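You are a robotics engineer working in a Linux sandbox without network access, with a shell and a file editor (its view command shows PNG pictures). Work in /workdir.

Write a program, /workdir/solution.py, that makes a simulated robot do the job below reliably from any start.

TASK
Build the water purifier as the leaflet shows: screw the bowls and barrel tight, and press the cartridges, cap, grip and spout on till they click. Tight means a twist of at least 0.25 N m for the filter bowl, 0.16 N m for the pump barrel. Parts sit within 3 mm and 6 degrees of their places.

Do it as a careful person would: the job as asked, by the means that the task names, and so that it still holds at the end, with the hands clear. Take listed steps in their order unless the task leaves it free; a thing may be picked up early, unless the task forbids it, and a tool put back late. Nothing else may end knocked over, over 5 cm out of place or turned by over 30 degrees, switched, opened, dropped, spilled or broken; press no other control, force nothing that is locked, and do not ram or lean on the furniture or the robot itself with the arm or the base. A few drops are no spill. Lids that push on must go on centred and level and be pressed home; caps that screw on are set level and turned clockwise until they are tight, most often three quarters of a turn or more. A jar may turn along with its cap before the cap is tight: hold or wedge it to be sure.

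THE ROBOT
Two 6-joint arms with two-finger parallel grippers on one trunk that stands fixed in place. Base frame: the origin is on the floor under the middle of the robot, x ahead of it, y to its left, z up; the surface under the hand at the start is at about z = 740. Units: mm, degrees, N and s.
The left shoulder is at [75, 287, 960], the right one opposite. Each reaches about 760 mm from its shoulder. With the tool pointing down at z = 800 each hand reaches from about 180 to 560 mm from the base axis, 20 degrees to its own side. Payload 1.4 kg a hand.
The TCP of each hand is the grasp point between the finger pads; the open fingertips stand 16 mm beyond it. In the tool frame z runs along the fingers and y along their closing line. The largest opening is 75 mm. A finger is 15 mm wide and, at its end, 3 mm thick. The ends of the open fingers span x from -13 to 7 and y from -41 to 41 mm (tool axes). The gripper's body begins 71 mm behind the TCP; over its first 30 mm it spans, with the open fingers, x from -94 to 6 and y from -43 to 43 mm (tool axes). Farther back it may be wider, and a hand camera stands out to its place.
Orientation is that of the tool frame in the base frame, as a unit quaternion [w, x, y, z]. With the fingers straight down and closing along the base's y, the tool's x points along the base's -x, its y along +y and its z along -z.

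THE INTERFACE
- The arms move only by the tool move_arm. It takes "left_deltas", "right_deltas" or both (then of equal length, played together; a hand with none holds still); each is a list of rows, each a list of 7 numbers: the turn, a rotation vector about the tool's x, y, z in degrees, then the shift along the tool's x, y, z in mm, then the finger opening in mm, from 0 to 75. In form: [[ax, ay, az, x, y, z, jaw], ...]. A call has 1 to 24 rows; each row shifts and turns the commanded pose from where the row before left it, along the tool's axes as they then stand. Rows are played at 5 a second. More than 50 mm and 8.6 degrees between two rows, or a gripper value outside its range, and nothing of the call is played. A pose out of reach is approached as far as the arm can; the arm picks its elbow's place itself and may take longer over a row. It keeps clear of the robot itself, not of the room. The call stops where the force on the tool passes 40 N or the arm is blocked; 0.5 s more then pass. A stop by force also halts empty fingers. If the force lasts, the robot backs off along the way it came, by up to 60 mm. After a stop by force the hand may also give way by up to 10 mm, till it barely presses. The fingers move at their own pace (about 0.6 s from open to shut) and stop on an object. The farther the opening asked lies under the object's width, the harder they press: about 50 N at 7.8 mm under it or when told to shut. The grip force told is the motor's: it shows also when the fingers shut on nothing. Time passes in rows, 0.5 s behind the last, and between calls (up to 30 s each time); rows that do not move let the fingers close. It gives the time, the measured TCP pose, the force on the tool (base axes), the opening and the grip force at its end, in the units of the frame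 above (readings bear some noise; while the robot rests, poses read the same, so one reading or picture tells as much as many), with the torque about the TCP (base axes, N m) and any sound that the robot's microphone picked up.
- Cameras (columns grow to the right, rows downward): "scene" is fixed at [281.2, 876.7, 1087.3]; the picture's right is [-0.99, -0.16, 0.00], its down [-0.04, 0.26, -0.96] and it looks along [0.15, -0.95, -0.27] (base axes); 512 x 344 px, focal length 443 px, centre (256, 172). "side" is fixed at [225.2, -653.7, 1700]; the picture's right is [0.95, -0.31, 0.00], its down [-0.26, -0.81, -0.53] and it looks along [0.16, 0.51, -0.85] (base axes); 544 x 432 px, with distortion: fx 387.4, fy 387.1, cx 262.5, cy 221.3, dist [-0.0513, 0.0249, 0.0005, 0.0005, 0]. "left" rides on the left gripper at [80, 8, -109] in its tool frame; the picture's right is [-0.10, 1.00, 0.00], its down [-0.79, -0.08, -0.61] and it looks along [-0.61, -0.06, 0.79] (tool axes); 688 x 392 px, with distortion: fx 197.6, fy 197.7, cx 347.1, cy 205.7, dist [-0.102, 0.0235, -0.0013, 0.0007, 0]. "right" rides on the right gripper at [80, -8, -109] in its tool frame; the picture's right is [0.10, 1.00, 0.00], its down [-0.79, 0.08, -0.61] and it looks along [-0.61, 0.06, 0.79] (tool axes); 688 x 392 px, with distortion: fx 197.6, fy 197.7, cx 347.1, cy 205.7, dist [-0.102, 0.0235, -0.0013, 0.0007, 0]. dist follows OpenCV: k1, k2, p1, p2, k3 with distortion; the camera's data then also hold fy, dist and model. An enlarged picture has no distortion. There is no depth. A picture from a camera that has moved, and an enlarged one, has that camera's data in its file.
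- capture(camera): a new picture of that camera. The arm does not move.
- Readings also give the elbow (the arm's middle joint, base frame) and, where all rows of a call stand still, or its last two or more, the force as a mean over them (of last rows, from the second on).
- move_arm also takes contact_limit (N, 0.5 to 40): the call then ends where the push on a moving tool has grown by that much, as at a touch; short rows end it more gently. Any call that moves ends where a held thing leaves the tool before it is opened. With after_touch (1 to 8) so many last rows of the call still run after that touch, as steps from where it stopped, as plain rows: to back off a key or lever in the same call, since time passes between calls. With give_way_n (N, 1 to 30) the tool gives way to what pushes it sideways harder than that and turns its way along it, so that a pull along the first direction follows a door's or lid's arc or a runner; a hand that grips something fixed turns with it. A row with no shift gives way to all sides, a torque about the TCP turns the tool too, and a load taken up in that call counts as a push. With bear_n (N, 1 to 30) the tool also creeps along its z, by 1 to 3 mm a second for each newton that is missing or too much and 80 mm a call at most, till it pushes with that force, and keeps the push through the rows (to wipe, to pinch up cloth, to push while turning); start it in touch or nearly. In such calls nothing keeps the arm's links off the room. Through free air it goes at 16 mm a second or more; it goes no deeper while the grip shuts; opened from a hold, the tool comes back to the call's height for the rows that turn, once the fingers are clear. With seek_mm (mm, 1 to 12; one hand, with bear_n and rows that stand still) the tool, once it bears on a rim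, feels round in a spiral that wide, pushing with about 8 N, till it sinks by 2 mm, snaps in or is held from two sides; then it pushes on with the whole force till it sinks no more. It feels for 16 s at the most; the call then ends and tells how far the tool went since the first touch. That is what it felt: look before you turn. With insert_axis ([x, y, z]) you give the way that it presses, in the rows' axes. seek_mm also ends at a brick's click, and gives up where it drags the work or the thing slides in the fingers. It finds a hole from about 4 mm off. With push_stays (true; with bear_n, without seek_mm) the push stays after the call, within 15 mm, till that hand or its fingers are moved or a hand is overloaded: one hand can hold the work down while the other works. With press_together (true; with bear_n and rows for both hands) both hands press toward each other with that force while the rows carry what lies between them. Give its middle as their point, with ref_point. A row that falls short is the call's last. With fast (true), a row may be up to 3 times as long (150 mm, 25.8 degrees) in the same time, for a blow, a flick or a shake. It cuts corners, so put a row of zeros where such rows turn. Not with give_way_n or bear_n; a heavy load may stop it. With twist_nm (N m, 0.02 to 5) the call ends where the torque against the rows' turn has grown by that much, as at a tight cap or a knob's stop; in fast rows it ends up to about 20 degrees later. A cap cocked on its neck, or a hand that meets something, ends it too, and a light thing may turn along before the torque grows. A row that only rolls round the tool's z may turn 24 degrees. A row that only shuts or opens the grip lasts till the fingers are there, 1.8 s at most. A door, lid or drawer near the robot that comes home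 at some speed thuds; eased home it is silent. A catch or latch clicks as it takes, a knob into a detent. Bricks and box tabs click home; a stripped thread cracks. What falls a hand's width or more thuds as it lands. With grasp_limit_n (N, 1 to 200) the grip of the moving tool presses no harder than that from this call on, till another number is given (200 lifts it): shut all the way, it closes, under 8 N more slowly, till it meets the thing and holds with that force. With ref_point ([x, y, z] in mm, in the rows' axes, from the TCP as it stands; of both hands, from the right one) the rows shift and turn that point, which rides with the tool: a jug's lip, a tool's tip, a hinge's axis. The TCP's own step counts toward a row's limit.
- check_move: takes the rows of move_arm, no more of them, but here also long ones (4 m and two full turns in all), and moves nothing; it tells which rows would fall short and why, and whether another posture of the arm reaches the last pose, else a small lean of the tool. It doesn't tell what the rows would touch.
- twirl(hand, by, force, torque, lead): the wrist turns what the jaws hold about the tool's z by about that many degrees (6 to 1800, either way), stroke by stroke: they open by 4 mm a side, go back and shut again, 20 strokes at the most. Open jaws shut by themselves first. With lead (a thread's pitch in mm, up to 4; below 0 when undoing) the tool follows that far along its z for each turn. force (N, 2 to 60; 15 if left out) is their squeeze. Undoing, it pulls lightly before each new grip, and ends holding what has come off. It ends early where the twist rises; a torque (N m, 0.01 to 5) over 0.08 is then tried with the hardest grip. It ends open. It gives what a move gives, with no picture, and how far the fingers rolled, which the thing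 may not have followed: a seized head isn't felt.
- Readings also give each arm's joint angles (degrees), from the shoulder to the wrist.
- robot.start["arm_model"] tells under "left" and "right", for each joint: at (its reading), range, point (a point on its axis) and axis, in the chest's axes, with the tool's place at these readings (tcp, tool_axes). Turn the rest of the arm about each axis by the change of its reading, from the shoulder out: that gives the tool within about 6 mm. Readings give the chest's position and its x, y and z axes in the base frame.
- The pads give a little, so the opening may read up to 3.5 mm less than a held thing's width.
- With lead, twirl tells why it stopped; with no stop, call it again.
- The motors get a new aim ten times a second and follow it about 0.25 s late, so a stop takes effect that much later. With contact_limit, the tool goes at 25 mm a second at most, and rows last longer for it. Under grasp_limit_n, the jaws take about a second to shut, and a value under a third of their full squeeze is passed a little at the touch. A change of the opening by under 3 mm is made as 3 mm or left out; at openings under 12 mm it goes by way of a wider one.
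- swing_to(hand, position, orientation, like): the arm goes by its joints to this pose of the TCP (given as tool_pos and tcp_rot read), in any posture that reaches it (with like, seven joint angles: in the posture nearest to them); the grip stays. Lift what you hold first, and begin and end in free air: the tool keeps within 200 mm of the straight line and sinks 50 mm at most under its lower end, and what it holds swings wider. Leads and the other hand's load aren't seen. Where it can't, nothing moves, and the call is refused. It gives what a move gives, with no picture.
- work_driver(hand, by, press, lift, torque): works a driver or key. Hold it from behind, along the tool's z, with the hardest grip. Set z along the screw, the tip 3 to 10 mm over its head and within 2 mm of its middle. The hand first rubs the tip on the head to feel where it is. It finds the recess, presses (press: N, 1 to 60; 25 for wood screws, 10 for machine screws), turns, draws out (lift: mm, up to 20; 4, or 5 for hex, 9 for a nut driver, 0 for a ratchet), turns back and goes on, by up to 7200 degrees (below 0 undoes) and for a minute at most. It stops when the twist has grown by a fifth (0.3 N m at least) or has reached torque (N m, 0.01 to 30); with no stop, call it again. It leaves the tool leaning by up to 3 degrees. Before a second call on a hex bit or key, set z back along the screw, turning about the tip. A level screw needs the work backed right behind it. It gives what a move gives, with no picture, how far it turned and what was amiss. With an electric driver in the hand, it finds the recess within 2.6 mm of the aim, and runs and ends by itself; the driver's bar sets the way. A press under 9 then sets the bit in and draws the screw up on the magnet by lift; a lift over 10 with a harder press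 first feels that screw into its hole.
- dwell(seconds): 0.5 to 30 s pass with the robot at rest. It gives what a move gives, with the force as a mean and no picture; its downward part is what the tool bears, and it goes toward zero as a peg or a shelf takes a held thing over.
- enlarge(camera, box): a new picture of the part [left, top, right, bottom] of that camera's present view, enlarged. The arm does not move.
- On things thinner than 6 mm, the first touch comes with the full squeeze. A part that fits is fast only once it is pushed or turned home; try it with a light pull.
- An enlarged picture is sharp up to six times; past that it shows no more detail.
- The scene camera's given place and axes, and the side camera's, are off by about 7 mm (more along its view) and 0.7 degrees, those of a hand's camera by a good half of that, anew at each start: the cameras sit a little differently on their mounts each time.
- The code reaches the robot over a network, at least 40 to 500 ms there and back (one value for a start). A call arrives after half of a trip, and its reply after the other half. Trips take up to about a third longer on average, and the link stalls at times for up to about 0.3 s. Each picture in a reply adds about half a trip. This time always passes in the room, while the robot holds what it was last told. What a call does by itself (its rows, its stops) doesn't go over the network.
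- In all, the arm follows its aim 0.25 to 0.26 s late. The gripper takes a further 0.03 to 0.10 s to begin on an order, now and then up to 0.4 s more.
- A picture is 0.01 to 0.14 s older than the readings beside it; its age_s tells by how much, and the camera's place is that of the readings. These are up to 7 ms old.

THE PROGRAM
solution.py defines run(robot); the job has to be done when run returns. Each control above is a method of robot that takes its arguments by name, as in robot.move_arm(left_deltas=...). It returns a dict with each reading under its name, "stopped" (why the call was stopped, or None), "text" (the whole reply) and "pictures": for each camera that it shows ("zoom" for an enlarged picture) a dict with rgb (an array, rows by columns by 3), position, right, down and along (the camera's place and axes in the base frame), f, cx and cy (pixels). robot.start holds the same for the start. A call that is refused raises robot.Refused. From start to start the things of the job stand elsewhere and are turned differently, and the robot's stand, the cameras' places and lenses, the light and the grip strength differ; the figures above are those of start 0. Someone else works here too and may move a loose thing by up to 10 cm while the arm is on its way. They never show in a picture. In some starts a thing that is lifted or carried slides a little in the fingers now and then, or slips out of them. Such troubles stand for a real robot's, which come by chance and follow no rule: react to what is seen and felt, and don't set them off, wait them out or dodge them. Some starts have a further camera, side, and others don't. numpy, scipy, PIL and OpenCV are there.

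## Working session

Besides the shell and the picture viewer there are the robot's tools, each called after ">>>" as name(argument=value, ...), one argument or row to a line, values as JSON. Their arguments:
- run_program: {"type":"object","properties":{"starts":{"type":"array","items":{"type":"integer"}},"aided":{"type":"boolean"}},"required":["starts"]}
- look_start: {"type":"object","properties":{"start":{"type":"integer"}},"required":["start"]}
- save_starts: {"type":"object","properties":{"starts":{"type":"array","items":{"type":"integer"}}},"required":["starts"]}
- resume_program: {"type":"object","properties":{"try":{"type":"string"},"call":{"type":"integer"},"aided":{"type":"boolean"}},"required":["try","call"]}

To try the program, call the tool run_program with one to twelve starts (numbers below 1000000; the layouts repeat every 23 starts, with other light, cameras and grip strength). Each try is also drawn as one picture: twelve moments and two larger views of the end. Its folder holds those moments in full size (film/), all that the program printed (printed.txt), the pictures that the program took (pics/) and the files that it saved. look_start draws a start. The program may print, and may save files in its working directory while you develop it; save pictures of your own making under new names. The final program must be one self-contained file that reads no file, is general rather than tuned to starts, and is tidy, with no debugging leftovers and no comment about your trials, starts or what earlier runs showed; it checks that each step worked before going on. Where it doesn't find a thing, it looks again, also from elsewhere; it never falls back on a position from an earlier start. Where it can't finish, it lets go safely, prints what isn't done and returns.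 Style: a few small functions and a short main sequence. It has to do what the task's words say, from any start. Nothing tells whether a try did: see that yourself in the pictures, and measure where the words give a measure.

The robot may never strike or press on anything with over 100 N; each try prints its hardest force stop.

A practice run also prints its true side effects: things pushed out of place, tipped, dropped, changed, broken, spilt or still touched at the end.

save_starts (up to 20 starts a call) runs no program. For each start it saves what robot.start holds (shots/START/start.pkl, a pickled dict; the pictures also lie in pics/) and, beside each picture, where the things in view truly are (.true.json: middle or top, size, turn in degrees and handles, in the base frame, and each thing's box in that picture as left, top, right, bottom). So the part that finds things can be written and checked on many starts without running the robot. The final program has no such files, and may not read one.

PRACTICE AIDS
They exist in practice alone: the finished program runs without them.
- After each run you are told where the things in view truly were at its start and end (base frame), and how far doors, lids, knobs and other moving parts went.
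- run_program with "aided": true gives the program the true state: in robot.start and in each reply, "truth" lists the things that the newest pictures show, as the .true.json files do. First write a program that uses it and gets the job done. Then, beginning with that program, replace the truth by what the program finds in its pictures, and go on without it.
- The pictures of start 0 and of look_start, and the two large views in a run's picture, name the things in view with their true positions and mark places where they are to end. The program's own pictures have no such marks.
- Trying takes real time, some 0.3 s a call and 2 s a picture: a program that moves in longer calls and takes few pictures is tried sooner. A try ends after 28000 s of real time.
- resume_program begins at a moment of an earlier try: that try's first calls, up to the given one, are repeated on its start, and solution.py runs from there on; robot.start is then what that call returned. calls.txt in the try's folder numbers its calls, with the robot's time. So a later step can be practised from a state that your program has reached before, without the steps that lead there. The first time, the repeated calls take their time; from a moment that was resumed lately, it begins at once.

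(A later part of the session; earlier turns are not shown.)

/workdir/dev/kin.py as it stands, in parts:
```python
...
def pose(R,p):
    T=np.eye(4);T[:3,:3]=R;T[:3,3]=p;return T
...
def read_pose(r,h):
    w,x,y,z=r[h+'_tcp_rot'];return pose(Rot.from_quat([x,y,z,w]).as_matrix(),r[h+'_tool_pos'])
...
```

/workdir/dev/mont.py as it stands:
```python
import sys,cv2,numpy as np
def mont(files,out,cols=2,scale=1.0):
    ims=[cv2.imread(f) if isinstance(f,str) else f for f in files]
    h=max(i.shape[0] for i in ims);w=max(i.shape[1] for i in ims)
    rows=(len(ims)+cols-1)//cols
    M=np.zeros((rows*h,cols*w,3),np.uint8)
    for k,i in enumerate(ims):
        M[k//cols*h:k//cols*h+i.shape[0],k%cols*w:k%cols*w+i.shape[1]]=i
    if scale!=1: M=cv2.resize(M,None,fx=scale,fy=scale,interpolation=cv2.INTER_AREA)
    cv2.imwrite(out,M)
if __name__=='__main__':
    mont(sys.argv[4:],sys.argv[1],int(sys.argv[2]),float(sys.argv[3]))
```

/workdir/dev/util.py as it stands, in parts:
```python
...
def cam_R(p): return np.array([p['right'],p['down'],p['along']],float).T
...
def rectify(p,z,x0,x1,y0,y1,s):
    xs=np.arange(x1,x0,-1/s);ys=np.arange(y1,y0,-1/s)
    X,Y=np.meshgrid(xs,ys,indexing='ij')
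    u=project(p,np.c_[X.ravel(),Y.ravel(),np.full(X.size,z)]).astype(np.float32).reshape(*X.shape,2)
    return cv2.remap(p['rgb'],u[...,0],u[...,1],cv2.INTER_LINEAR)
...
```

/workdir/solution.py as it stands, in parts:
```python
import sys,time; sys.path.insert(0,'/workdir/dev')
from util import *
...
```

>>> run_program(
  starts=[0,6,8],
  aided=true,
)

```text
start 0: the program ran to its end; ended at 7 s after 32 calls; force stops 0; side effects: none; picture: runs/007_start0/film.png
truly, at the start (base frame, mm): bowl seal middle [450.0, -288.0, 752.0], turned -90.0 degrees; bowl seal middle [450.0, -372.0, 752.0], turned -90.0 degrees; pump piston middle [560.0, 210.0, 806.0], turned -90.0 degrees; sediment cartridge middle [383.0, -9.0, 756.0], turned -63.0 degrees; carbon cartridge middle [615.0, 27.0, 756.0], turned -49.0 degrees; filter bowl middle [381.0, -492.0, 767.0], turned 25.0 degrees; filter bowl middle [543.0, -371.0, 767.0], turned 85.0 degrees; pump barrel middle [302.0, 174.0, 756.0], turned -18.0 degrees; barrel cap middle [380.0, 353.0, 747.0], turned 163.0 degrees; pump grip middle [415.0, 178.0, 755.0], turned -10.0 degrees; purifier spout middle [672.0, -201.0, 747.0], turned -150.0 degrees
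truly, at the end (base frame, mm): bowl seal middle [450.0, -288.0, 752.0], turned -90.0 degrees; bowl seal middle [450.0, -372.0, 752.0], turned -90.0 degrees; pump piston middle [560.0, 210.0, 806.0], turned -90.0 degrees; sediment cartridge middle [383.0, -9.0, 756.0], turned -63.0 degrees; carbon cartridge middle [615.0, 27.0, 756.0], turned -49.0 degrees; filter bowl middle [381.0, -492.0, 767.0], turned 25.0 degrees; filter bowl middle [543.0, -371.0, 767.0], turned 85.0 degrees; pump barrel middle [302.0, 174.0, 756.0], turned -18.0 degrees; barrel cap middle [380.0, 353.0, 747.0], turned 163.0 degrees; pump grip middle [415.0, 178.0, 755.0], turned -10.0 degrees; purifier spout middle [672.0, -201.0, 747.0], turned -150.0 degrees

start 6: the program ran to its end; ended at 10 s after 32 calls; force stops 0; side effects: none; picture: runs/007_start6/film.png
truly, at the start (base frame, mm): bowl seal middle [450.0, -188.0, 752.0], turned -90.0 degrees; bowl seal middle [450.0, -272.0, 752.0], turned -90.0 degrees; pump piston middle [560.0, 310.0, 806.0], turned -90.0 degrees; sediment cartridge middle [311.0, -117.0, 756.0], turned 173.0 degrees; carbon cartridge middle [709.0, -66.0, 756.0], turned -12.0 degrees; filter bowl middle [648.0, 161.0, 767.0], turned -1.0 degrees; filter bowl middle [550.0, -305.0, 767.0], turned 2.0 degrees; pump barrel middle [680.0, 58.0, 756.0], turned -27.0 degrees; barrel cap middle [363.0, 279.0, 747.0], turned 75.0 degrees; pump grip middle [446.0, 123.0, 755.0], turned -127.0 degrees; purifier spout middle [582.0, -28.0, 747.0], turned -17.0 degrees
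truly, at the end (base frame, mm): bowl seal middle [450.0, -188.0, 752.0], turned -90.0 degrees; bowl seal middle [450.0, -272.0, 752.0], turned -90.0 degrees; pump piston middle [560.0, 310.0, 806.0], turned -90.0 degrees; sediment cartridge middle [311.0, -117.0, 756.0], turned 173.0 degrees; carbon cartridge middle [709.0, -66.0, 756.0], turned -12.0 degrees; filter bowl middle [648.0, 161.0, 767.0], turned -1.0 degrees; filter bowl middle [550.0, -305.0, 767.0], turned 2.0 degrees; pump barrel middle [680.0, 58.0, 756.0], turned -27.0 degrees; barrel cap middle [363.0, 279.0, 747.0], turned 75.0 degrees; pump grip middle [446.0, 123.0, 755.0], turned -127.0 degrees; purifier spout middle [582.0, -28.0, 747.0], turned -17.0 degrees

start 8: the program ran to its end; ended at 8 s after 32 calls; force stops 0; side effects: none; picture: runs/007_start8/film.png
truly, at the start (base frame, mm): bowl seal middle [450.0, -288.0, 752.0], turned -90.0 degrees; bowl seal middle [450.0, -372.0, 752.0], turned -90.0 degrees; pump piston middle [560.0, 210.0, 806.0], turned -90.0 degrees; sediment cartridge middle [777.0, -368.0, 756.0], turned -107.0 degrees; carbon cartridge middle [427.0, -133.0, 756.0], turned -5.0 degrees; filter bowl middle [571.0, -229.0, 767.0], turned 164.0 degrees; filter bowl middle [624.0, -47.0, 767.0], turned 95.0 degrees; pump barrel middle [397.0, 29.0, 756.0], turned 64.0 degrees; barrel cap middle [443.0, 198.0, 747.0], turned 37.0 degrees; pump grip middle [650.0, 211.0, 755.0], turned 32.0 degrees; purifier spout middle [490.0, 414.0, 747.0], turned -3.0 degrees
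truly, at the end (base frame, mm): bowl seal middle [450.0, -288.0, 752.0], turned -90.0 degrees; bowl seal middle [450.0, -372.0, 752.0], turned -90.0 degrees; pump piston middle [560.0, 210.0, 806.0], turned -90.0 degrees; sediment cartridge middle [777.0, -368.0, 756.0], turned -107.0 degrees; carbon cartridge middle [427.0, -133.0, 756.0], turned -5.0 degrees; filter bowl middle [571.0, -229.0, 767.0], turned 164.0 degrees; filter bowl middle [624.0, -47.0, 767.0], turned 95.0 degrees; pump barrel middle [397.0, 29.0, 756.0], turned 64.0 degrees; barrel cap middle [443.0, 198.0, 747.0], turned 37.0 degrees; pump grip middle [650.0, 211.0, 755.0], turned 32.0 degrees; purifier spout middle [490.0, 414.0, 747.0], turned -3.0 degrees
```

```bash
cd /workdir; python3 - <<'EOF'
import sys,pickle,cv2;sys.path.insert(0,'/workdir/dev')
from util import *
from mont import mont
out,tr=pickle.load(open('runs/007_start8/log.pkl','rb'))
im=rectify(out['side','all',0],765,400,660,-260,260,3)[...,::-1].copy()
for y in range(-250,260,10): cv2.line(im,((260-y)*3,0),((260-y)*3,12 if y%50==0 else 6),(0,255,255),1); 
for y in range(-250,260,50): cv2.putText(im,str(y),((260-y)*3-10,25),0,0.4,(0,255,255))
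for x in range(400,660,10): cv2.line(im,(0,(660-x)*3),(12 if x%50==0 else 6,(660-x)*3),(0,255,255),1); 
for x in range(400,660,50): cv2.putText(im,str(x),(14,(660-x)*3+4),0,0.4,(0,255,255))
cv2.imwrite('tmp/m1.png',im)
out,tr=pickle.load(open('runs/007_start0/log.pkl','rb'))
print(list(out))
mont([v['rgb'][...,::-1] for k,v in out.items() if k[0]=='scene' and k[1]!='all'][:12],'tmp/m2.png',3)
EOF
```

```text
[('side', 'base', 0), ('side', 'base', 1), ('side', 'base', 2), ('side', 'all', 0), ('side', 'bowl seal', 0), ('side', 'bowl seal', 1), ('side', 'pump piston', 2), ('side', 'sediment cartridge', 3), ('side', 'carbon cartridge', 4), ('side', 'filter bowl', 5), ('side', 'filter bowl', 6), ('side', 'pump barrel', 7), ('side', 'barrel cap', 8), ('side', 'pump grip', 9), ('side', 'purifier spout', 10), ('scene', 'base', 0), ('scene', 'base', 1), ('scene', 'base', 2), ('scene', 'all', 0), ('scene', 'bowl seal', 0), ('scene', 'bowl seal', 1), ('scene', 'pump piston', 2), ('scene', 'sediment cartridge', 3), ('scene', 'carbon cartridge', 4), ('scene', 'filter bowl', 5), ('scene', 'filter bowl', 6), ('scene', 'pump barrel', 7), ('scene', 'barrel cap', 8), ('scene', 'pump grip', 9), ('scene', 'purifier spout', 10)]
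```

View /workdir/tmp/m1.png

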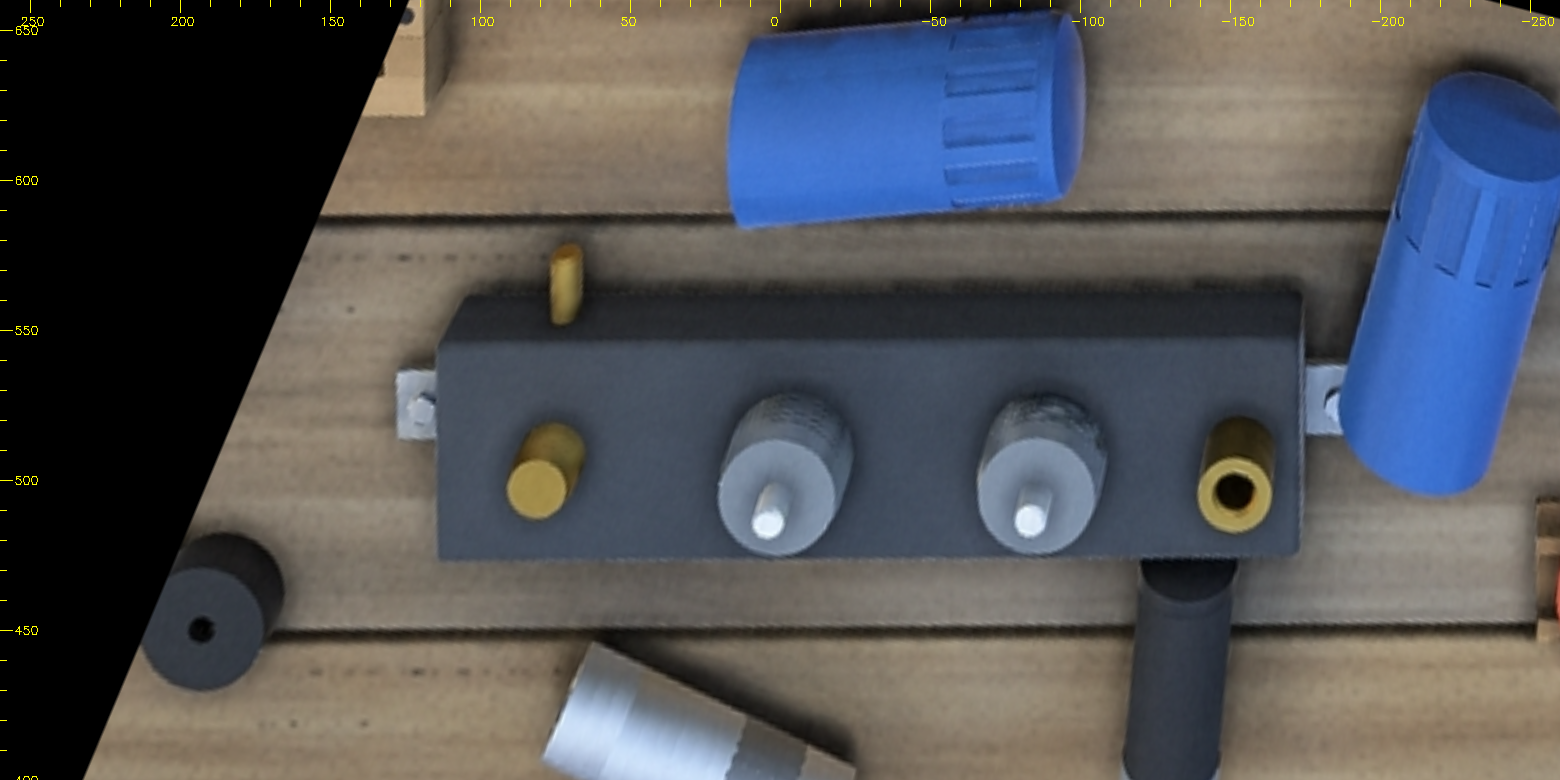

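View /workdir/tmp/m2.png

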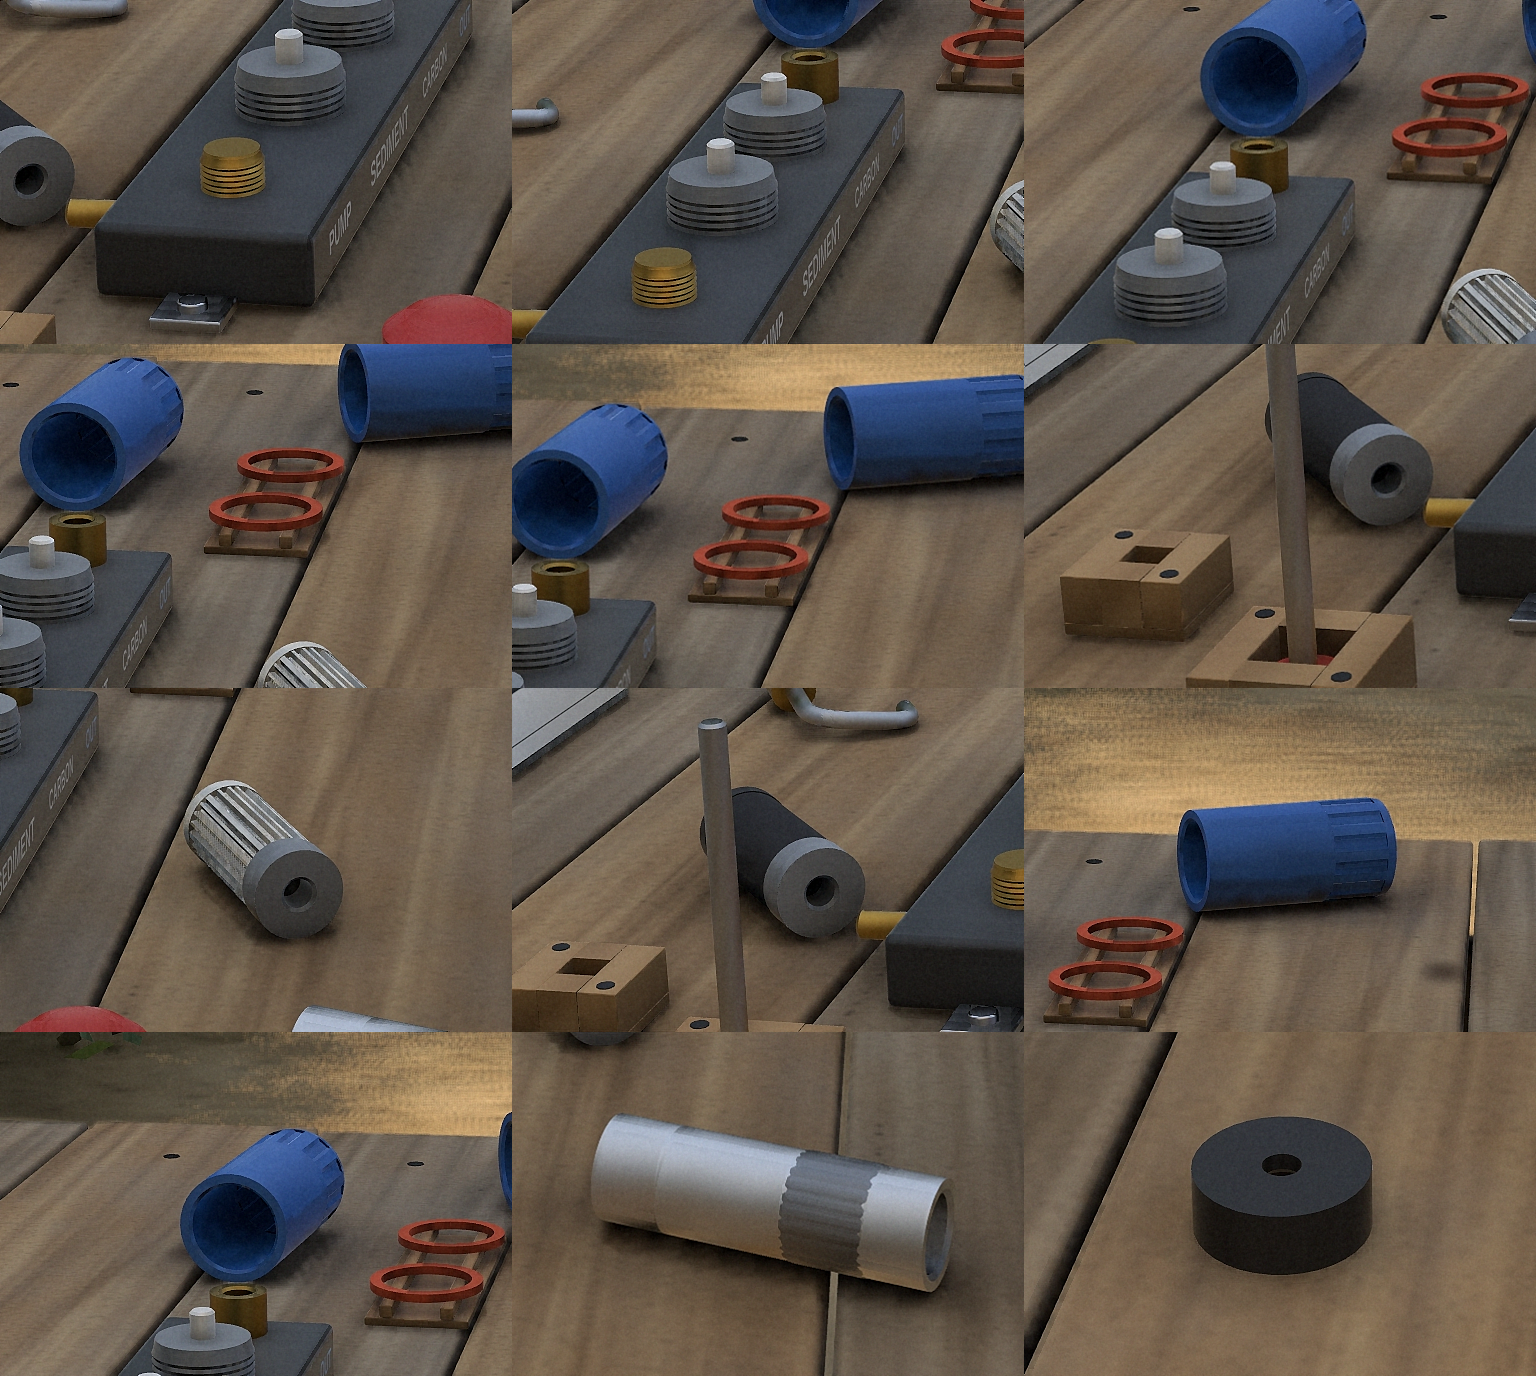

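```bash
cd /workdir/dev; cat > fit.py <<'EOF'
from util import *
from scipy.ndimage import map_coordinates
def inv(T): return np.linalg.inv(T)
def apply(T,X): return np.asarray(X,float)@T[:3,:3].T+T[:3,3]
def shift(x=0,y=0,z=0): return pose(np.eye(3),[x,y,z])
def twist(w,c=np.zeros(3)):
    R=Rot.from_rotvec(w[:3],degrees=True).as_matrix();return pose(R,c-R@c+w[3:])
def untwist(T,c=np.zeros(3)):
    return np.r_[Rot.from_matrix(T[:3,:3]).as_rotvec(degrees=True),apply(T,c)-c]
class View:
    def __init__(s,p,T=None):
        s.rgb=p['rgb'];s.f=p['f'];s.c=np.array([p['cx'],p['cy']])-0.5
        s.T=pose(Rot.from_matrix(cam_R(p)).as_matrix(),p['position']) if T is None else T
        s.img=cv2.GaussianBlur(np.sqrt(s.rgb.astype(np.float32)+4),(0,0),0.7)
    def project(s,X):
        C=(X-s.T[:3,3])@s.T[:3,:3];return s.c+s.f*C[...,:2]/np.maximum(C[...,2:],1)
    def sample(s,U):
        U=U.astype(np.float32);return cv2.remap(s.img,U[...,0].reshape(len(U),-1),U[...,1].reshape(len(U),-1),cv2.INTER_LINEAR,borderMode=cv2.BORDER_REPLICATE).reshape(*U.shape[:-1],3)
    def inside(s,U,m=3):
        return (U>m).all(-1)&(U<np.array(s.rgb.shape[1::-1])-m-1).all(-1)
def boxp(lo,hi):
    return np.r_[np.c_[np.eye(3),-np.array(hi,float)],np.c_[-np.eye(3),lo]]
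def cylp(x,y,r,z0,z1):
    a=np.arange(16)*np.pi/8;n=np.c_[np.cos(a),np.sin(a),0*a]
    return np.r_[np.c_[n,-(n@[x,y,0])-r*0.97],[[0,0,1,-z1],[0,0,-1,z0]]]
def hidden(X,eye,solids,eps=0.4):
    out=np.zeros(len(X),bool)
    for P in solids:
        a=X@P[:,:3].T+P[:,3]+eps;b=P[:,:3]@eye+P[:,3]+eps
        with np.errstate(all='ignore'): t=a/(a-b)
        lo=np.where(a>0,np.where(b<0,t,9),0).max(1);hi=np.where((a<=0)&(b>0),t,1).min(1)
        out|=lo<hi
    return out
def rim(x,y,r,z,n=36):
    a=np.arange(n)*2*np.pi/n
    return np.c_[x+r*np.cos(a),y+r*np.sin(a),0*a+z,-np.sin(a),np.cos(a),0*a]
def line(a,b,n):
    a,b=np.array(a,float),np.array(b,float);t=(np.arange(n)+.5)[:,None]/n
    return np.c_[a+t*(b-a),np.tile((b-a)/np.linalg.norm(b-a),(n,1))]
def flanks(x,y,r,z0,z1,eye,n):
    a=np.arctan2(eye[1]-y,eye[0]-x);d=np.arccos(min(1,r/np.hypot(eye[0]-x,eye[1]-y)))
    return np.vstack([line([x+r*np.cos(b),y+r*np.sin(b),z0],[x+r*np.cos(b),y+r*np.sin(b),z1],n) for b in(a-d,a+d)])
def normals(v,E):
    U=v.project(E[:,:3]);t=v.project(E[:,:3]+0.1*E[:,3:6])-U;t/=np.linalg.norm(t,axis=1)[:,None]+1e-9
    return U,t,np.c_[-t[:,1],t[:,0]]
def profiles(v,U,t,n,W):
    k=np.arange(-W-1,W+2)
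    P=U[:,None,None]+k[None,:,None,None]*n[:,None,None]+np.array([-1.5,0,1.5])[None,None,:,None]*t[:,None,None]
    C=v.sample(P).mean(2);G=C[:,2:]-C[:,:-2]
    L=G.mean(2,keepdims=True)
    return np.sqrt(L[...,0]**2+6*((G-L)**2).mean(2))
def match(G,W,sig):
    k=np.arange(-W,W+1)
    peak=np.zeros_like(G,bool);peak[:,1:-1]=(G[:,1:-1]>=G[:,2:])&(G[:,1:-1]>G[:,:-2])
    S=np.where(peak,G/(G+0.6),0)*np.exp(-0.5*(k/sig)**2)
    i=np.clip(S.argmax(1),1,2*W-1);j=np.arange(len(G))
    a,b,c=G[j,i-1],G[j,i],G[j,i+1]
    d=k[i]+np.clip(0.5*(a-c)/(a-2*b+c-1e-6),-.5,.5)
    return d,np.where(S.max(1)>0,b*b/(b*b+0.3**2),0)
def jac(v,X,n,c):
    C=(X-v.T[:3,3])@v.T[:3,:3]
    g=(v.f/C[:,2:])*np.c_[n,-(n*C[:,:2]).sum(1)/C[:,2]]@v.T[:3,:3].T
    return np.c_[np.cross(X-c,g)*np.pi/180,g]
def draw(v,E,col=(255,255,0),im=None):
    im=v.rgb.copy() if im is None else im
    for u in v.project(E[:,:3]): cv2.circle(im,(int(u[0]*16),int(u[1]*16)),12,col,-1,cv2.LINE_AA,4)
    return im
EOF
cat > basefit.py <<'EOF'
from fit import *
G0=dict(L=145,W=36,H=24,yp=105,ys=25,yc=-60,yo=-122,rp=10,hp=17,rb=19.3,hb=17,rs=4.5,hs=12,ro=12.5,ho=17,ri=6.5,rB=20.8,rP=11.3,rho=1.5)
def base_model(g,eye):
    L,W,H=g['L'],g['W'],g['H'];E=[];rho=g['rho']
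    S=[boxp([-W+.8,-L+.8,0],[W-.8,L-.8,H-.8])]
    def edge(c0,c1,n1,n2,n):
        n1,n2=np.array(n1,float),np.array(n2,float);c0=np.array(c0)-rho*(n1+n2);c1=np.array(c1)-rho*(n1+n2)
        a,b=(eye-c0)@n1,(eye-c0)@n2
        d=n1+n2 if a*b>0 else abs(b)*n1+abs(a)*n2
        d=rho*d/np.linalg.norm(d);E.append(line(c0+d,c1+d,n))
    for s in(-1,1):
        edge([s*W,-L+3,H],[s*W,L-3,H],[s,0,0],[0,0,1],50)
        edge([-W+3,s*L,H],[W-3,s*L,H],[0,s,0],[0,0,1],16)
        for t in(-1,1): edge([s*W,t*L,5],[s*W,t*L,H-3],[s,0,0],[0,t,0],5)
    E+=[rim(0,g['yp'],g['rp'],H+g['hp'],24),flanks(0,g['yp'],g['rP'],H+2,H+11,eye,3)];S.append(cylp(0,g['yp'],g['rp'],H,H+g['hp']));S.append(cylp(0,g['yp'],g['rP'],H,H+12))
    for y in(g['ys'],g['yc']):
        z=H+g['hb']
        E+=[rim(0,y,g['rb'],z),rim(0,y,g['rs']-.5,z+g['hs'],12),flanks(0,y,g['rs'],z+1,z+g['hs']-2,eye,3),flanks(0,y,g['rB'],H+2,H+11,eye,3)]
        S+=[cylp(0,y,g['rb'],H,z),cylp(0,y,g['rB'],H,H+12),cylp(0,y,g['rs']-.4,z,z+g['hs'])]
    y=g['yo'];E+=[rim(0,y,g['ro'],H+g['ho'],24),rim(0,y,g['ri'],H+g['ho'],12),rim(0,y,g['ro'],H,24),flanks(0,y,g['ro'],H+2,H+g['ho']-2,eye,4)];S.append(cylp(0,y,g['ro'],H-2,H+g['ho']))
    return np.vstack(E),S
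def visible(v,g):
    eye=v.T[:3,3];E,S=base_model(g,eye)
    return E,~hidden(E[:,:3],eye,S)&v.inside(v.project(E[:,:3]))
def coarse(v,g,span=9):
    E,ok=visible(v,g);E=E[ok]
    im=cv2.GaussianBlur(v.img,(0,0),1.5);gx=cv2.Sobel(im,cv2.CV_32F,1,0)/8;gy=cv2.Sobel(im,cv2.CV_32F,0,1)/8
    maps=[]
    for a in np.arange(12)*np.pi/12:
        m=np.linalg.norm(gx*np.cos(a)+gy*np.sin(a),axis=2);o=np.linalg.norm(-gx*np.sin(a)+gy*np.cos(a),axis=2)
        m=np.maximum(m-1.5*o,0);m=m/(m+.15);m=cv2.dilate(m,np.ones((3,3)));maps.append(m-cv2.blur(m,(15,15)))
    maps=np.array(maps);T0=v.T.copy();c=E[:,:3].mean(0);ray=c-T0[:3,3];dist=np.linalg.norm(ray);ray/=dist
    e1=np.cross(ray,[0,1,0]);e1/=np.linalg.norm(e1);e2=np.cross(ray,e1)
    best=[];A=np.radians(np.arange(-span,span+.1,.3));d1,d2=[x.ravel() for x in np.meshgrid(A,A)]
    Rs=Rot.from_rotvec(d1[:,None]*e1+d2[:,None]*e2).as_matrix();E=E[::2]
    for roll in np.arange(-6,6.1,1.5):
      for dd in(-20,0,20):
        v.T=twist(np.r_[ray*roll,ray*dd],T0[:3,3])@T0
        U,t,n=normals(v,E);k=np.round(np.arctan2(n[:,1],n[:,0])/np.pi*12).astype(int)%12
        C=(E[:,:3]-v.T[:3,3])@(Rs@v.T[:3,:3]);U=(v.c+v.f*C[...,:2]/C[...,2:]+.5).astype(int)
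        ins=v.inside(U,0);sc=(maps[k,np.clip(U[...,1],0,maps.shape[1]-1),np.clip(U[...,0],0,maps.shape[2]-1)]*ins).sum(1)
        i=sc.argmax();best.append((sc[i],pose(Rs[i]@v.T[:3,:3],v.T[:3,3])))
    best.sort(key=lambda b:-b[0]);v.T=T0;return [b[1] for b in best[:4]]
def refine(v,g,sigs=(6,6,4,4,3,2,2,1.5,1.5,1.2,1.2)):
    for sig in sigs:
        E,ok=visible(v,g);E=E[ok];U,t,n=normals(v,E);W=int(2*sig+1)
        d,w=match(profiles(v,U,t,n,W),W,sig);J=jac(v,E[:,:3],n,np.zeros(3));x=np.zeros(6)
        for _ in range(4):
            ww=w/(1+((d-J@x)/(sig/2))**2)**2;Hm=J.T@(J*ww[:,None])+np.eye(6)*.02;x=np.linalg.solve(Hm,J.T@(ww*d))
        v.T=inv(twist(x))@v.T
    return (w*(abs(d-J@x)<1)).mean(),Hm
if __name__=='__main__':
    from mont import mont
    import time
    res={};ims=[]
    for s in(0,1,5,10):
        B,log=pickle.load(open(f'/workdir/runs/006_start{s}/log.pkl','rb'))
        O=shift(B[0]+20,B[1]+20,740)
        for i,e in enumerate(log):
            v=View(e['zoom']);v.T=T0=inv(O)@v.T;out=[]
            for T in coarse(v,G0):
                v.T=T;q,_=refine(v,G0);out.append((q,v.T))
            q,v.T=max(out,key=lambda o:o[0]);res[s,i]=(q,v.T,T0)
            print(s,i,e['h'],round(q,2),untwist(v.T@inv(T0),T0[:3,3]))
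            if i%16==0:
                E,ok=visible(v,G0);ims.append(draw(v,E[ok])[...,::-1])
    pickle.dump(res,open('/workdir/tmp/res.pkl','wb'));mont(ims,'/workdir/tmp/m1.png',2)
EOF
time python3 basefit.py > /workdir/tmp/o.txt; awk 'NR%3==0' /workdir/tmp/o.txt
```

```text
0 2 left 0.68 [ 3.23  1.96  0.05 24.5  -5.11 10.44]
0 5 left 0.63 [ 3.05 -0.89  1.52  9.79 -6.8  -8.13]
0 8 left 0.61 [ 2.97 -1.39  0.92  9.46 -5.64 -6.05]
0 11 left 0.73 [ 1.65 -2.    0.46  9.88  2.68 -7.26]
0 14 left 0.64 [ 3.28  1.45 -0.43 20.1  -8.96  0.68]
0 17 right 0.7 [ 0.64 -2.06 -1.13 -1.08  1.9  -0.86]
0 20 right 0.67 [ 1.92 -3.35  0.35  6.06 -0.43 -8.37]
0 23 right 0.71 [ 0.73 -2.58 -0.81  1.77  2.89 -3.43]
0 26 right 0.63 [ 1.76 -2.52 -0.07  1.48  5.67 -1.31]
0 29 right 0.64 [ 0.39  1.44 -0.48 21.9   5.42 10.47]
1 0 left 0.64 [ 1.88  7.82 -2.22 37.26 11.09  6.72]
1 3 left 0.67 [  2.62   2.68  -1.29  15.1    5.36 -12.08]
1 6 left 0.74 [ 0.86  2.58 -2.29 21.06  0.42 -6.72]
1 9 left 0.62 [ 0.76  1.75 -1.61 19.2   2.66 -6.87]
1 12 left 0.7 [ 3.75  2.85 -1.63 22.2   5.71 -5.37]
1 15 left 0.7 [ 1.29  2.63 -1.97 18.84  3.76 -6.07]
1 18 right 0.62 [ 1.71 -1.48  1.69 15.34 -4.75 -2.62]
1 21 right 0.58 [ 0.54 -1.37  0.03 12.75 -1.88  1.41]
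1 24 right 0.7 [ 1.81 -1.19  0.54 17.44 -2.63 -4.85]
1 27 right 0.54 [ 0.16 -2.48 -0.08 11.68  7.79 -2.67]
1 30 right 0.66 [ 1.63 -1.39  0.77 13.91 -0.41 -4.69]
5 1 left 0.68 [ 1.63 -0.63 -1.62  1.85 -1.11 -1.09]
5 4 left 0.69 [ 1.7  -0.8  -2.02 11.14 -0.08 -0.8 ]
5 7 left 0.6 [ 1.36 -2.17 -1.67 11.15  7.03 -3.5 ]
5 10 left 0.67 [ 2.05 -0.49 -2.07  8.15  2.48  1.47]
5 13 left 0.65 [ 0.62 -1.81 -2.18 11.78  1.57 -4.25]
5 16 right 0.68 [ 1.4   3.73 -1.55  9.95 -3.53 -0.09]
5 19 right 0.69 [ 2.5   3.62 -0.26 10.4  -6.77 -6.71]
5 22 right 0.59 [ 1.39  7.26 -1.62 23.98 -2.64  2.48]
5 25 right 0.65 [ 0.95  3.59 -2.38 11.4  -3.38  1.99]
5 28 right 0.64 [  2.91   3.11   0.05  12.33   2.46 -14.55]
5 31 right 0.68 [ 0.76  2.73 -2.26 14.97 -3.2   1.23]
10 2 left 0.66 [ 5.03  2.6  -0.76 12.11 10.17 -5.89]
10 5 left 0.62 [  3.79   1.72  -1.75  12.88  16.59 -13.94]
10 8 left 0.61 [ 5.04  3.43 -0.23 14.28 12.98 -5.54]
10 11 left 0.61 [ 3.36  1.92 -1.37 10.73 10.84 -8.05]
10 14 left 0.6 [ 4.31  1.91 -1.45 12.86 15.91 -9.92]
10 17 right 0.62 [ 1.03 -2.7   0.2   4.48 -2.48 -7.72]
10 20 right 0.67 [ 0.8  -2.07  0.23  7.47  0.   -3.65]
10 23 right 0.67 [ 0.81 -2.55  0.04  6.9  -1.75 -8.54]
10 26 right 0.62 [ 1.65 -1.97  1.09  9.22 -4.86 -5.04]
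10 29 right 0.64 [  0.99  -2.31   0.65  10.53  -0.85 -10.59]
real	3m4.240s
user	3m3.155s
sys	0m1.066s
```

View /workdir/tmp/m1.png

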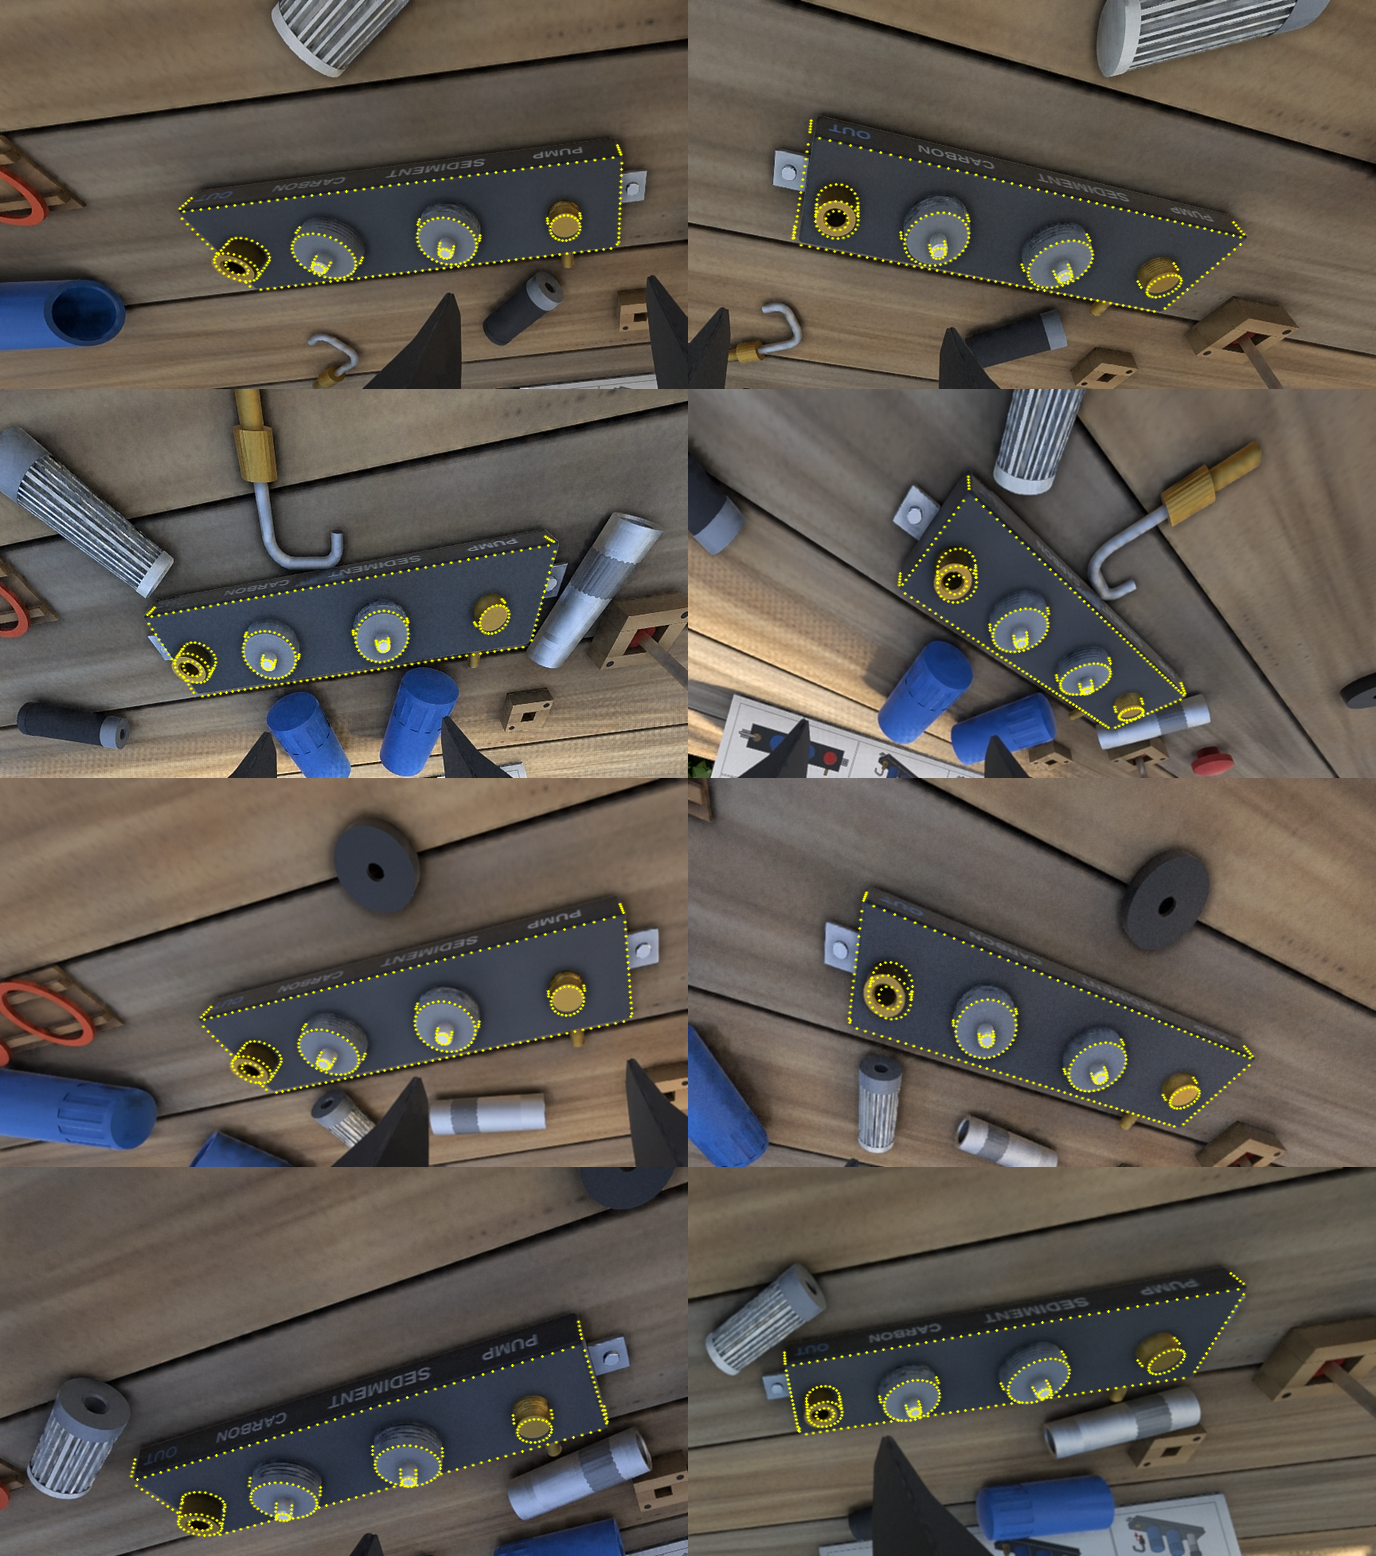

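```bash
cd /workdir/dev; cat > geo.py <<'EOF'
from basefit import *
res=pickle.load(open('/workdir/tmp/res.pkl','rb'))
V=[];keys=[]
for s in(0,1,5,10):
    B,log=pickle.load(open(f'/workdir/runs/006_start{s}/log.pkl','rb'))
    for i,e in enumerate(log):
        if res[s,i][0]>0.5: V.append(View(e['zoom'],res[s,i][1]));keys.append((s,i))
print(len(V))
g=dict(G0);names=[k for k in g if k not in('L',)]
for sig in(3,3,2,2,2,1.5,1.5,1.2,1.2,1.2):
    Hg=np.eye(len(names))*.5;bg=np.zeros(len(names));st=[];sc=[]
    for v in V:
        E,ok=visible(v,g);E=E[ok];U,t,n=normals(v,E);W=int(2*sig+1)
        d,w=match(profiles(v,U,t,n,W),W,sig);J=jac(v,E[:,:3],n,np.zeros(3));sc.append((w*(abs(d)<1)).mean())
        K=np.array([((v.project(base_model({**g,k:g[k]+.01},v.T[:3,3])[0][ok,:3])-U)*n).sum(1)/.01 for k in names]).T
        w=w/(1+(d/(sig/2))**2)**2
        A=np.linalg.inv(J.T@(J*w[:,None]));Bm=J.T@(K*w[:,None]);b=J.T@(w*d)
        Hg+=K.T@(K*w[:,None])-Bm.T@A@Bm;bg+=K.T@(w*d)-Bm.T@A@b;st.append((A,Bm,b))
    x=np.linalg.solve(Hg,bg)
    for k,dx in zip(names,x): g[k]+=dx
    for v,(A,Bm,b) in zip(V,st): v.T=inv(twist(A@(b-Bm@x)))@v.T
    print(np.mean(sc))
print({k:round(float(v),2) for k,v in g.items()})
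for k,v in zip(keys,V):
    q,H=refine(v,g,(3,2,1.5,1.2,1.2));res[k]=(q,v.T,res[k][2],H)
pickle.dump((res,g),open('/workdir/tmp/res2.pkl','wb'))
EOF
time python3 geo.py
```

```text
127
0.63657516
0.72828555
0.81083566
0.8527676
0.86505103
0.87164646
0.8729045
0.8747239
0.8752836
0.8760903
{'L': 145.0, 'W': 36.18, 'H': 23.91, 'yp': 105.32, 'ys': 25.25, 'yc': -59.82, 'yo': -124.8, 'rp': 9.56, 'hp': 13.89, 'rb': 19.06, 'hb': 17.82, 'rs': 5.19, 'hs': 10.44, 'ro': 11.86, 'ho': 17.55, 'ri': 5.99, 'rB': 20.52, 'rP': 10.83, 'rho': 2.34}
real	0m32.811s
user	0m31.811s
sys	0m0.838s
```

```bash
cd /workdir/dev; cat > kinfit.py <<'EOF'
from fit import *
from scipy.optimize import least_squares
def chain(h,q):
    s=-SIDE[h];P=[];A=[]
    p=np.array([60,-300*s,960.]);P.append(p);A.append([0,0,s])
    R=rz(s*q[0]);p=p+R@[20,0,0];P.append(p);A.append(R[:,1])
    R=R@ry(q[1]);p=p+R@[0,0,264];P.append(p);A.append(R[:,1])
    R=R@ry(q[2]);p=p+R@[-60,0,245];P.append(p);A.append(R[:,1])
    R=R@ry(q[3]);p=p+R@[0,0,74];P.append(p);A.append(s*R[:,0])
    R=R@rx(s*(q[4]-90));P.append(p);A.append(s*R[:,2]);R=R@rz(s*q[5])
    return np.array(P),np.array(A,float),pose(R,p+R@[44,0,166.3])
def torques(h,q):
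    P,A,T=chain(h,q)
    M=[(1,1.4,(P[1]+P[2])/2),(2,1.0,(P[2]+P[3])/2),(3,.45,(P[3]+P[4])/2),(4,.4,apply(T,[-44,0,-140])),(5,.6,apply(T,[-44,0,-90])),(5,.1,apply(T,[60,0,-110]))]
    return np.array([sum(np.cross(c-P[j],[0,0,-9.81e-3*m])@A[j] for k,m,c in M if k>=j) for j in range(6)])
if __name__=='__main__':
  res,g=pickle.load(open('/workdir/tmp/res2.pkl','rb'))
  for s in(0,1,5,10):
    B,log=pickle.load(open(f'/workdir/runs/006_start{s}/log.pkl','rb'))
    O=shift(B[0]+20,B[1]+20,740)
    for h in SIDE:
        D=[]
        for i,e in enumerate(log):
            if e['h']!=h or res[s,i][0]<0.65: continue
            Tr=read_pose(e['r'],h);q=ik(h,Tr);Tc=O@res[s,i][2];M=inv(Tr)@Tc
            D.append((q,M,res[s,i][1],np.linalg.cholesky(res[s,i][3]).T,torques(h,q),e))
        def f(x,mode,raw=False):
            out=[]
            for q,M,T,Lc,tau,e in D:
                dq=x[:6].copy()
                if mode>=1: dq+=x[12:18]*tau
                if mode>=2: dq+=x[18:24]*np.tanh(tau/0.05)
                Tp=inv(O)@fk(h,q+dq)@M@twist(x[6:12])
                out.append(untwist(Tp@inv(T)))
            out=np.array(out)
            if raw: return out
            return np.r_[(out/[.2,.15,.1,.4,.4,.4]).ravel(),x[:6]/3,x[6:9]/.4,x[9:12]/4,x[12:]/2]
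        for mode in(0,1,2):
            x=least_squares(f,np.zeros(24),args=(mode,),loss='soft_l1').x
            print(s,h,mode,len(D),f(x,mode,True).std(0),'off',x[:6],'mnt',x[6:12],*(('c',x[13:18]) if mode else ()),*(('b',x[19:]) if mode>1 else ()))
EOF
python3 kinfit.py | cut -c1-250
```

```text
0 left 0 16 [0.2  1.06 0.1  1.29 1.86 1.75] off [ 0.01  1.37 -1.25 -0.03  2.62 -0.95] mnt [ 0.02 -0.11 -0.09 -0.34 -2.89  3.33]
0 left 1 16 [0.25 1.13 0.09 1.34 1.88 0.69] off [ 0.25  2.15 -2.98  0.44  2.76 -0.72] mnt [-0.03 -0.13 -0.14  0.89 -4.55  4.07] c [-0.08  0.2   0.2  -0.26 -1.5 ]
0 left 2 16 [0.24 1.14 0.08 1.37 1.87 0.7 ] off [ 0.27  1.57 -2.11  0.41  2.8  -0.71] mnt [ 0.01 -0.14 -0.15  1.07 -4.39  3.97] c [-0.09  0.2   0.16 -0.93  0.08] b [ 0.65 -0.83  0.    0.13 -0.15]
0 right 0 16 [0.2  0.89 0.19 1.35 1.58 0.64] off [ 0.09  0.43 -0.   -2.21  1.23  0.73] mnt [-0.11  0.34  0.19  2.03  3.38 -3.57]
0 right 1 16 [0.18 0.91 0.17 1.3  1.48 0.61] off [ 0.12 -0.07 -0.45 -2.04  1.31  0.79] mnt [-0.13  0.38  0.21  2.18  2.18 -2.26] c [0.03 0.07 0.29 0.98 0.31]
0 right 2 16 [0.18 0.91 0.17 1.3  1.47 0.61] off [ 0.11 -0.05 -0.3  -1.52  1.3   0.78] mnt [-0.13  0.38  0.21  2.21  2.2  -2.25] c [0.03 0.07 0.29 0.49 0.42] b [-0.02 -0.13 -0.53  0.06 -0.02]
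1 left 0 16 [0.36 1.23 0.17 2.46 3.53 3.9 ] off [-1.25  2.76 -2.9   3.48 -0.88 -3.38] mnt [ 0.27 -0.24 -0.2   3.7   3.42 13.95]
1 left 1 16 [0.42 1.57 0.16 1.89 3.08 1.58] off [-1.34  4.89 -5.14  3.86 -1.05 -3.41] mnt [-0.2  -0.22 -0.19  4.49  0.03 12.46] c [-0.19  0.18  1.   -0.41  0.23]
1 left 2 16 [0.42 1.57 0.16 1.59 2.96 1.6 ] off [-1.33  3.68 -3.38  3.47 -1.02 -3.42] mnt [-0.21 -0.24 -0.21  4.49 -0.57 12.59] c [-0.19  0.05  0.86 -0.44  0.  ] b [ 1.21 -1.15  0.61  0.01  0.05]
1 right 0 16 [0.17 0.78 0.18 1.22 1.37 0.84] off [-0.24  0.82 -0.59 -1.27  0.16 -0.14] mnt [-0.17  0.45  0.35 -1.45  6.44  6.15]
1 right 1 16 [0.17 0.78 0.19 1.08 1.07 0.77] off [-0.16  0.63 -1.36 -1.3   0.26 -0.1 ] mnt [-0.13  0.46  0.35 -1.79  5.51  7.04] c [ 0.01  0.1   0.49 -0.18 -1.04]
1 right 2 16 [0.18 0.79 0.18 1.03 1.08 0.78] off [-0.16  0.42 -0.99 -0.99  0.26 -0.14] mnt [-0.11  0.46  0.35 -1.81  5.65  7.05] c [ 0.01  0.12  0.5  -0.24  0.64] b [ 0.19 -0.43 -0.36  0.02 -0.23]
5 left 0 16 [0.27 0.95 0.21 1.73 2.17 1.98] off [-0.34  0.81 -0.53 -0.65  0.22 -3.  ] mnt [ 0.2  -0.3  -0.18  2.37  2.25 -1.33]
5 left 1 16 [0.32 0.96 0.18 1.43 2.15 1.79] off [-0.3   1.39 -0.96 -0.61  0.13 -3.06] mnt [ 0.11 -0.21 -0.16  3.36  1.66 -2.11] c [-0.02 -0.06  0.58 -0.54 -4.7 ]
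5 left 2 16 [0.35 0.95 0.17 1.49 2.25 1.74] off [-0.28  1.06 -0.66 -0.47  0.14 -3.07] mnt [ 0.2  -0.24 -0.17  3.31  2.42 -2.54] c [-0.02 -0.05  0.48  1.26  0.3 ] b [ 0.46 -0.29 -0.21 -0.29 -0.48]
5 right 0 16 [0.46 1.1  0.27 2.29 2.71 5.71] off [-1.53  1.87 -1.83  2.75 -1.4   1.12] mnt [0.86 0.4  0.26 0.18 6.18 8.7 ]
5 right 1 16 [0.57 1.46 0.24 2.01 2.38 1.38] off [-1.45  4.04 -6.63  4.02 -1.23  1.15] mnt [0.51 0.45 0.3  0.13 0.22 8.71] c [-0.18  0.49  0.88  0.22 -2.38]
5 right 2 16 [0.64 1.43 0.25 2.06 2.32 1.19] off [-1.61  3.43 -4.55  3.82 -1.38  0.98] mnt [0.61 0.4  0.22 1.05 1.39 7.37] c [-0.21  0.35  0.52  0.27  0.13] b [ 1.16 -1.34  0.17 -0.07 -0.52]
10 left 0 15 [0.36 1.5  0.2  3.45 3.   1.94] off [-1.19  2.55 -2.09  3.55  0.68 -2.57] mnt [ 0.03 -0.4  -0.22  0.85  1.33  5.23]
10 left 1 15 [0.42 1.56 0.18 3.12 3.12 1.16] off [-1.16  3.75 -3.    3.49  0.53 -2.67] mnt [ 0.03 -0.18 -0.1   0.9  -1.01  5.84] c [-0.1  -0.02  1.26  0.14 -3.05]
10 left 2 15 [0.46 1.54 0.18 3.05 2.99 1.15] off [-1.12  2.88 -1.85  2.39  0.6  -2.66] mnt [ 0.09 -0.19 -0.11  1.14 -0.33  5.51] c [-0.1  -0.1   1.42 -1.43  0.16] b [ 1.04 -0.75  0.91  0.27 -0.4 ]
10 right 0 16 [0.21 0.9  0.19 0.92 1.71 1.09] off [-0.51  0.68 -0.37 -1.72 -0.83 -0.39] mnt [-0.28 -0.37 -0.41  2.58  1.15  2.86]
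10 right 1 16 [0.2  0.9  0.19 0.8  1.69 0.94] off [-0.41  0.5  -1.42 -1.54 -0.79 -0.35] mnt [-0.31 -0.4  -0.42  2.25  0.67  3.82] c [ 0.01  0.18  0.05  0.65 -0.81]
10 right 2 16 [0.21 0.9  0.18 0.79 1.71 0.94] off [-0.41  0.37 -0.95 -1.59 -0.78 -0.38] mnt [-0.29 -0.39 -0.4   2.24  0.75  3.78] c [0.   0.17 0.03 0.64 0.04] b [ 0.16 -0.41  0.05  0.   -0.19]
```

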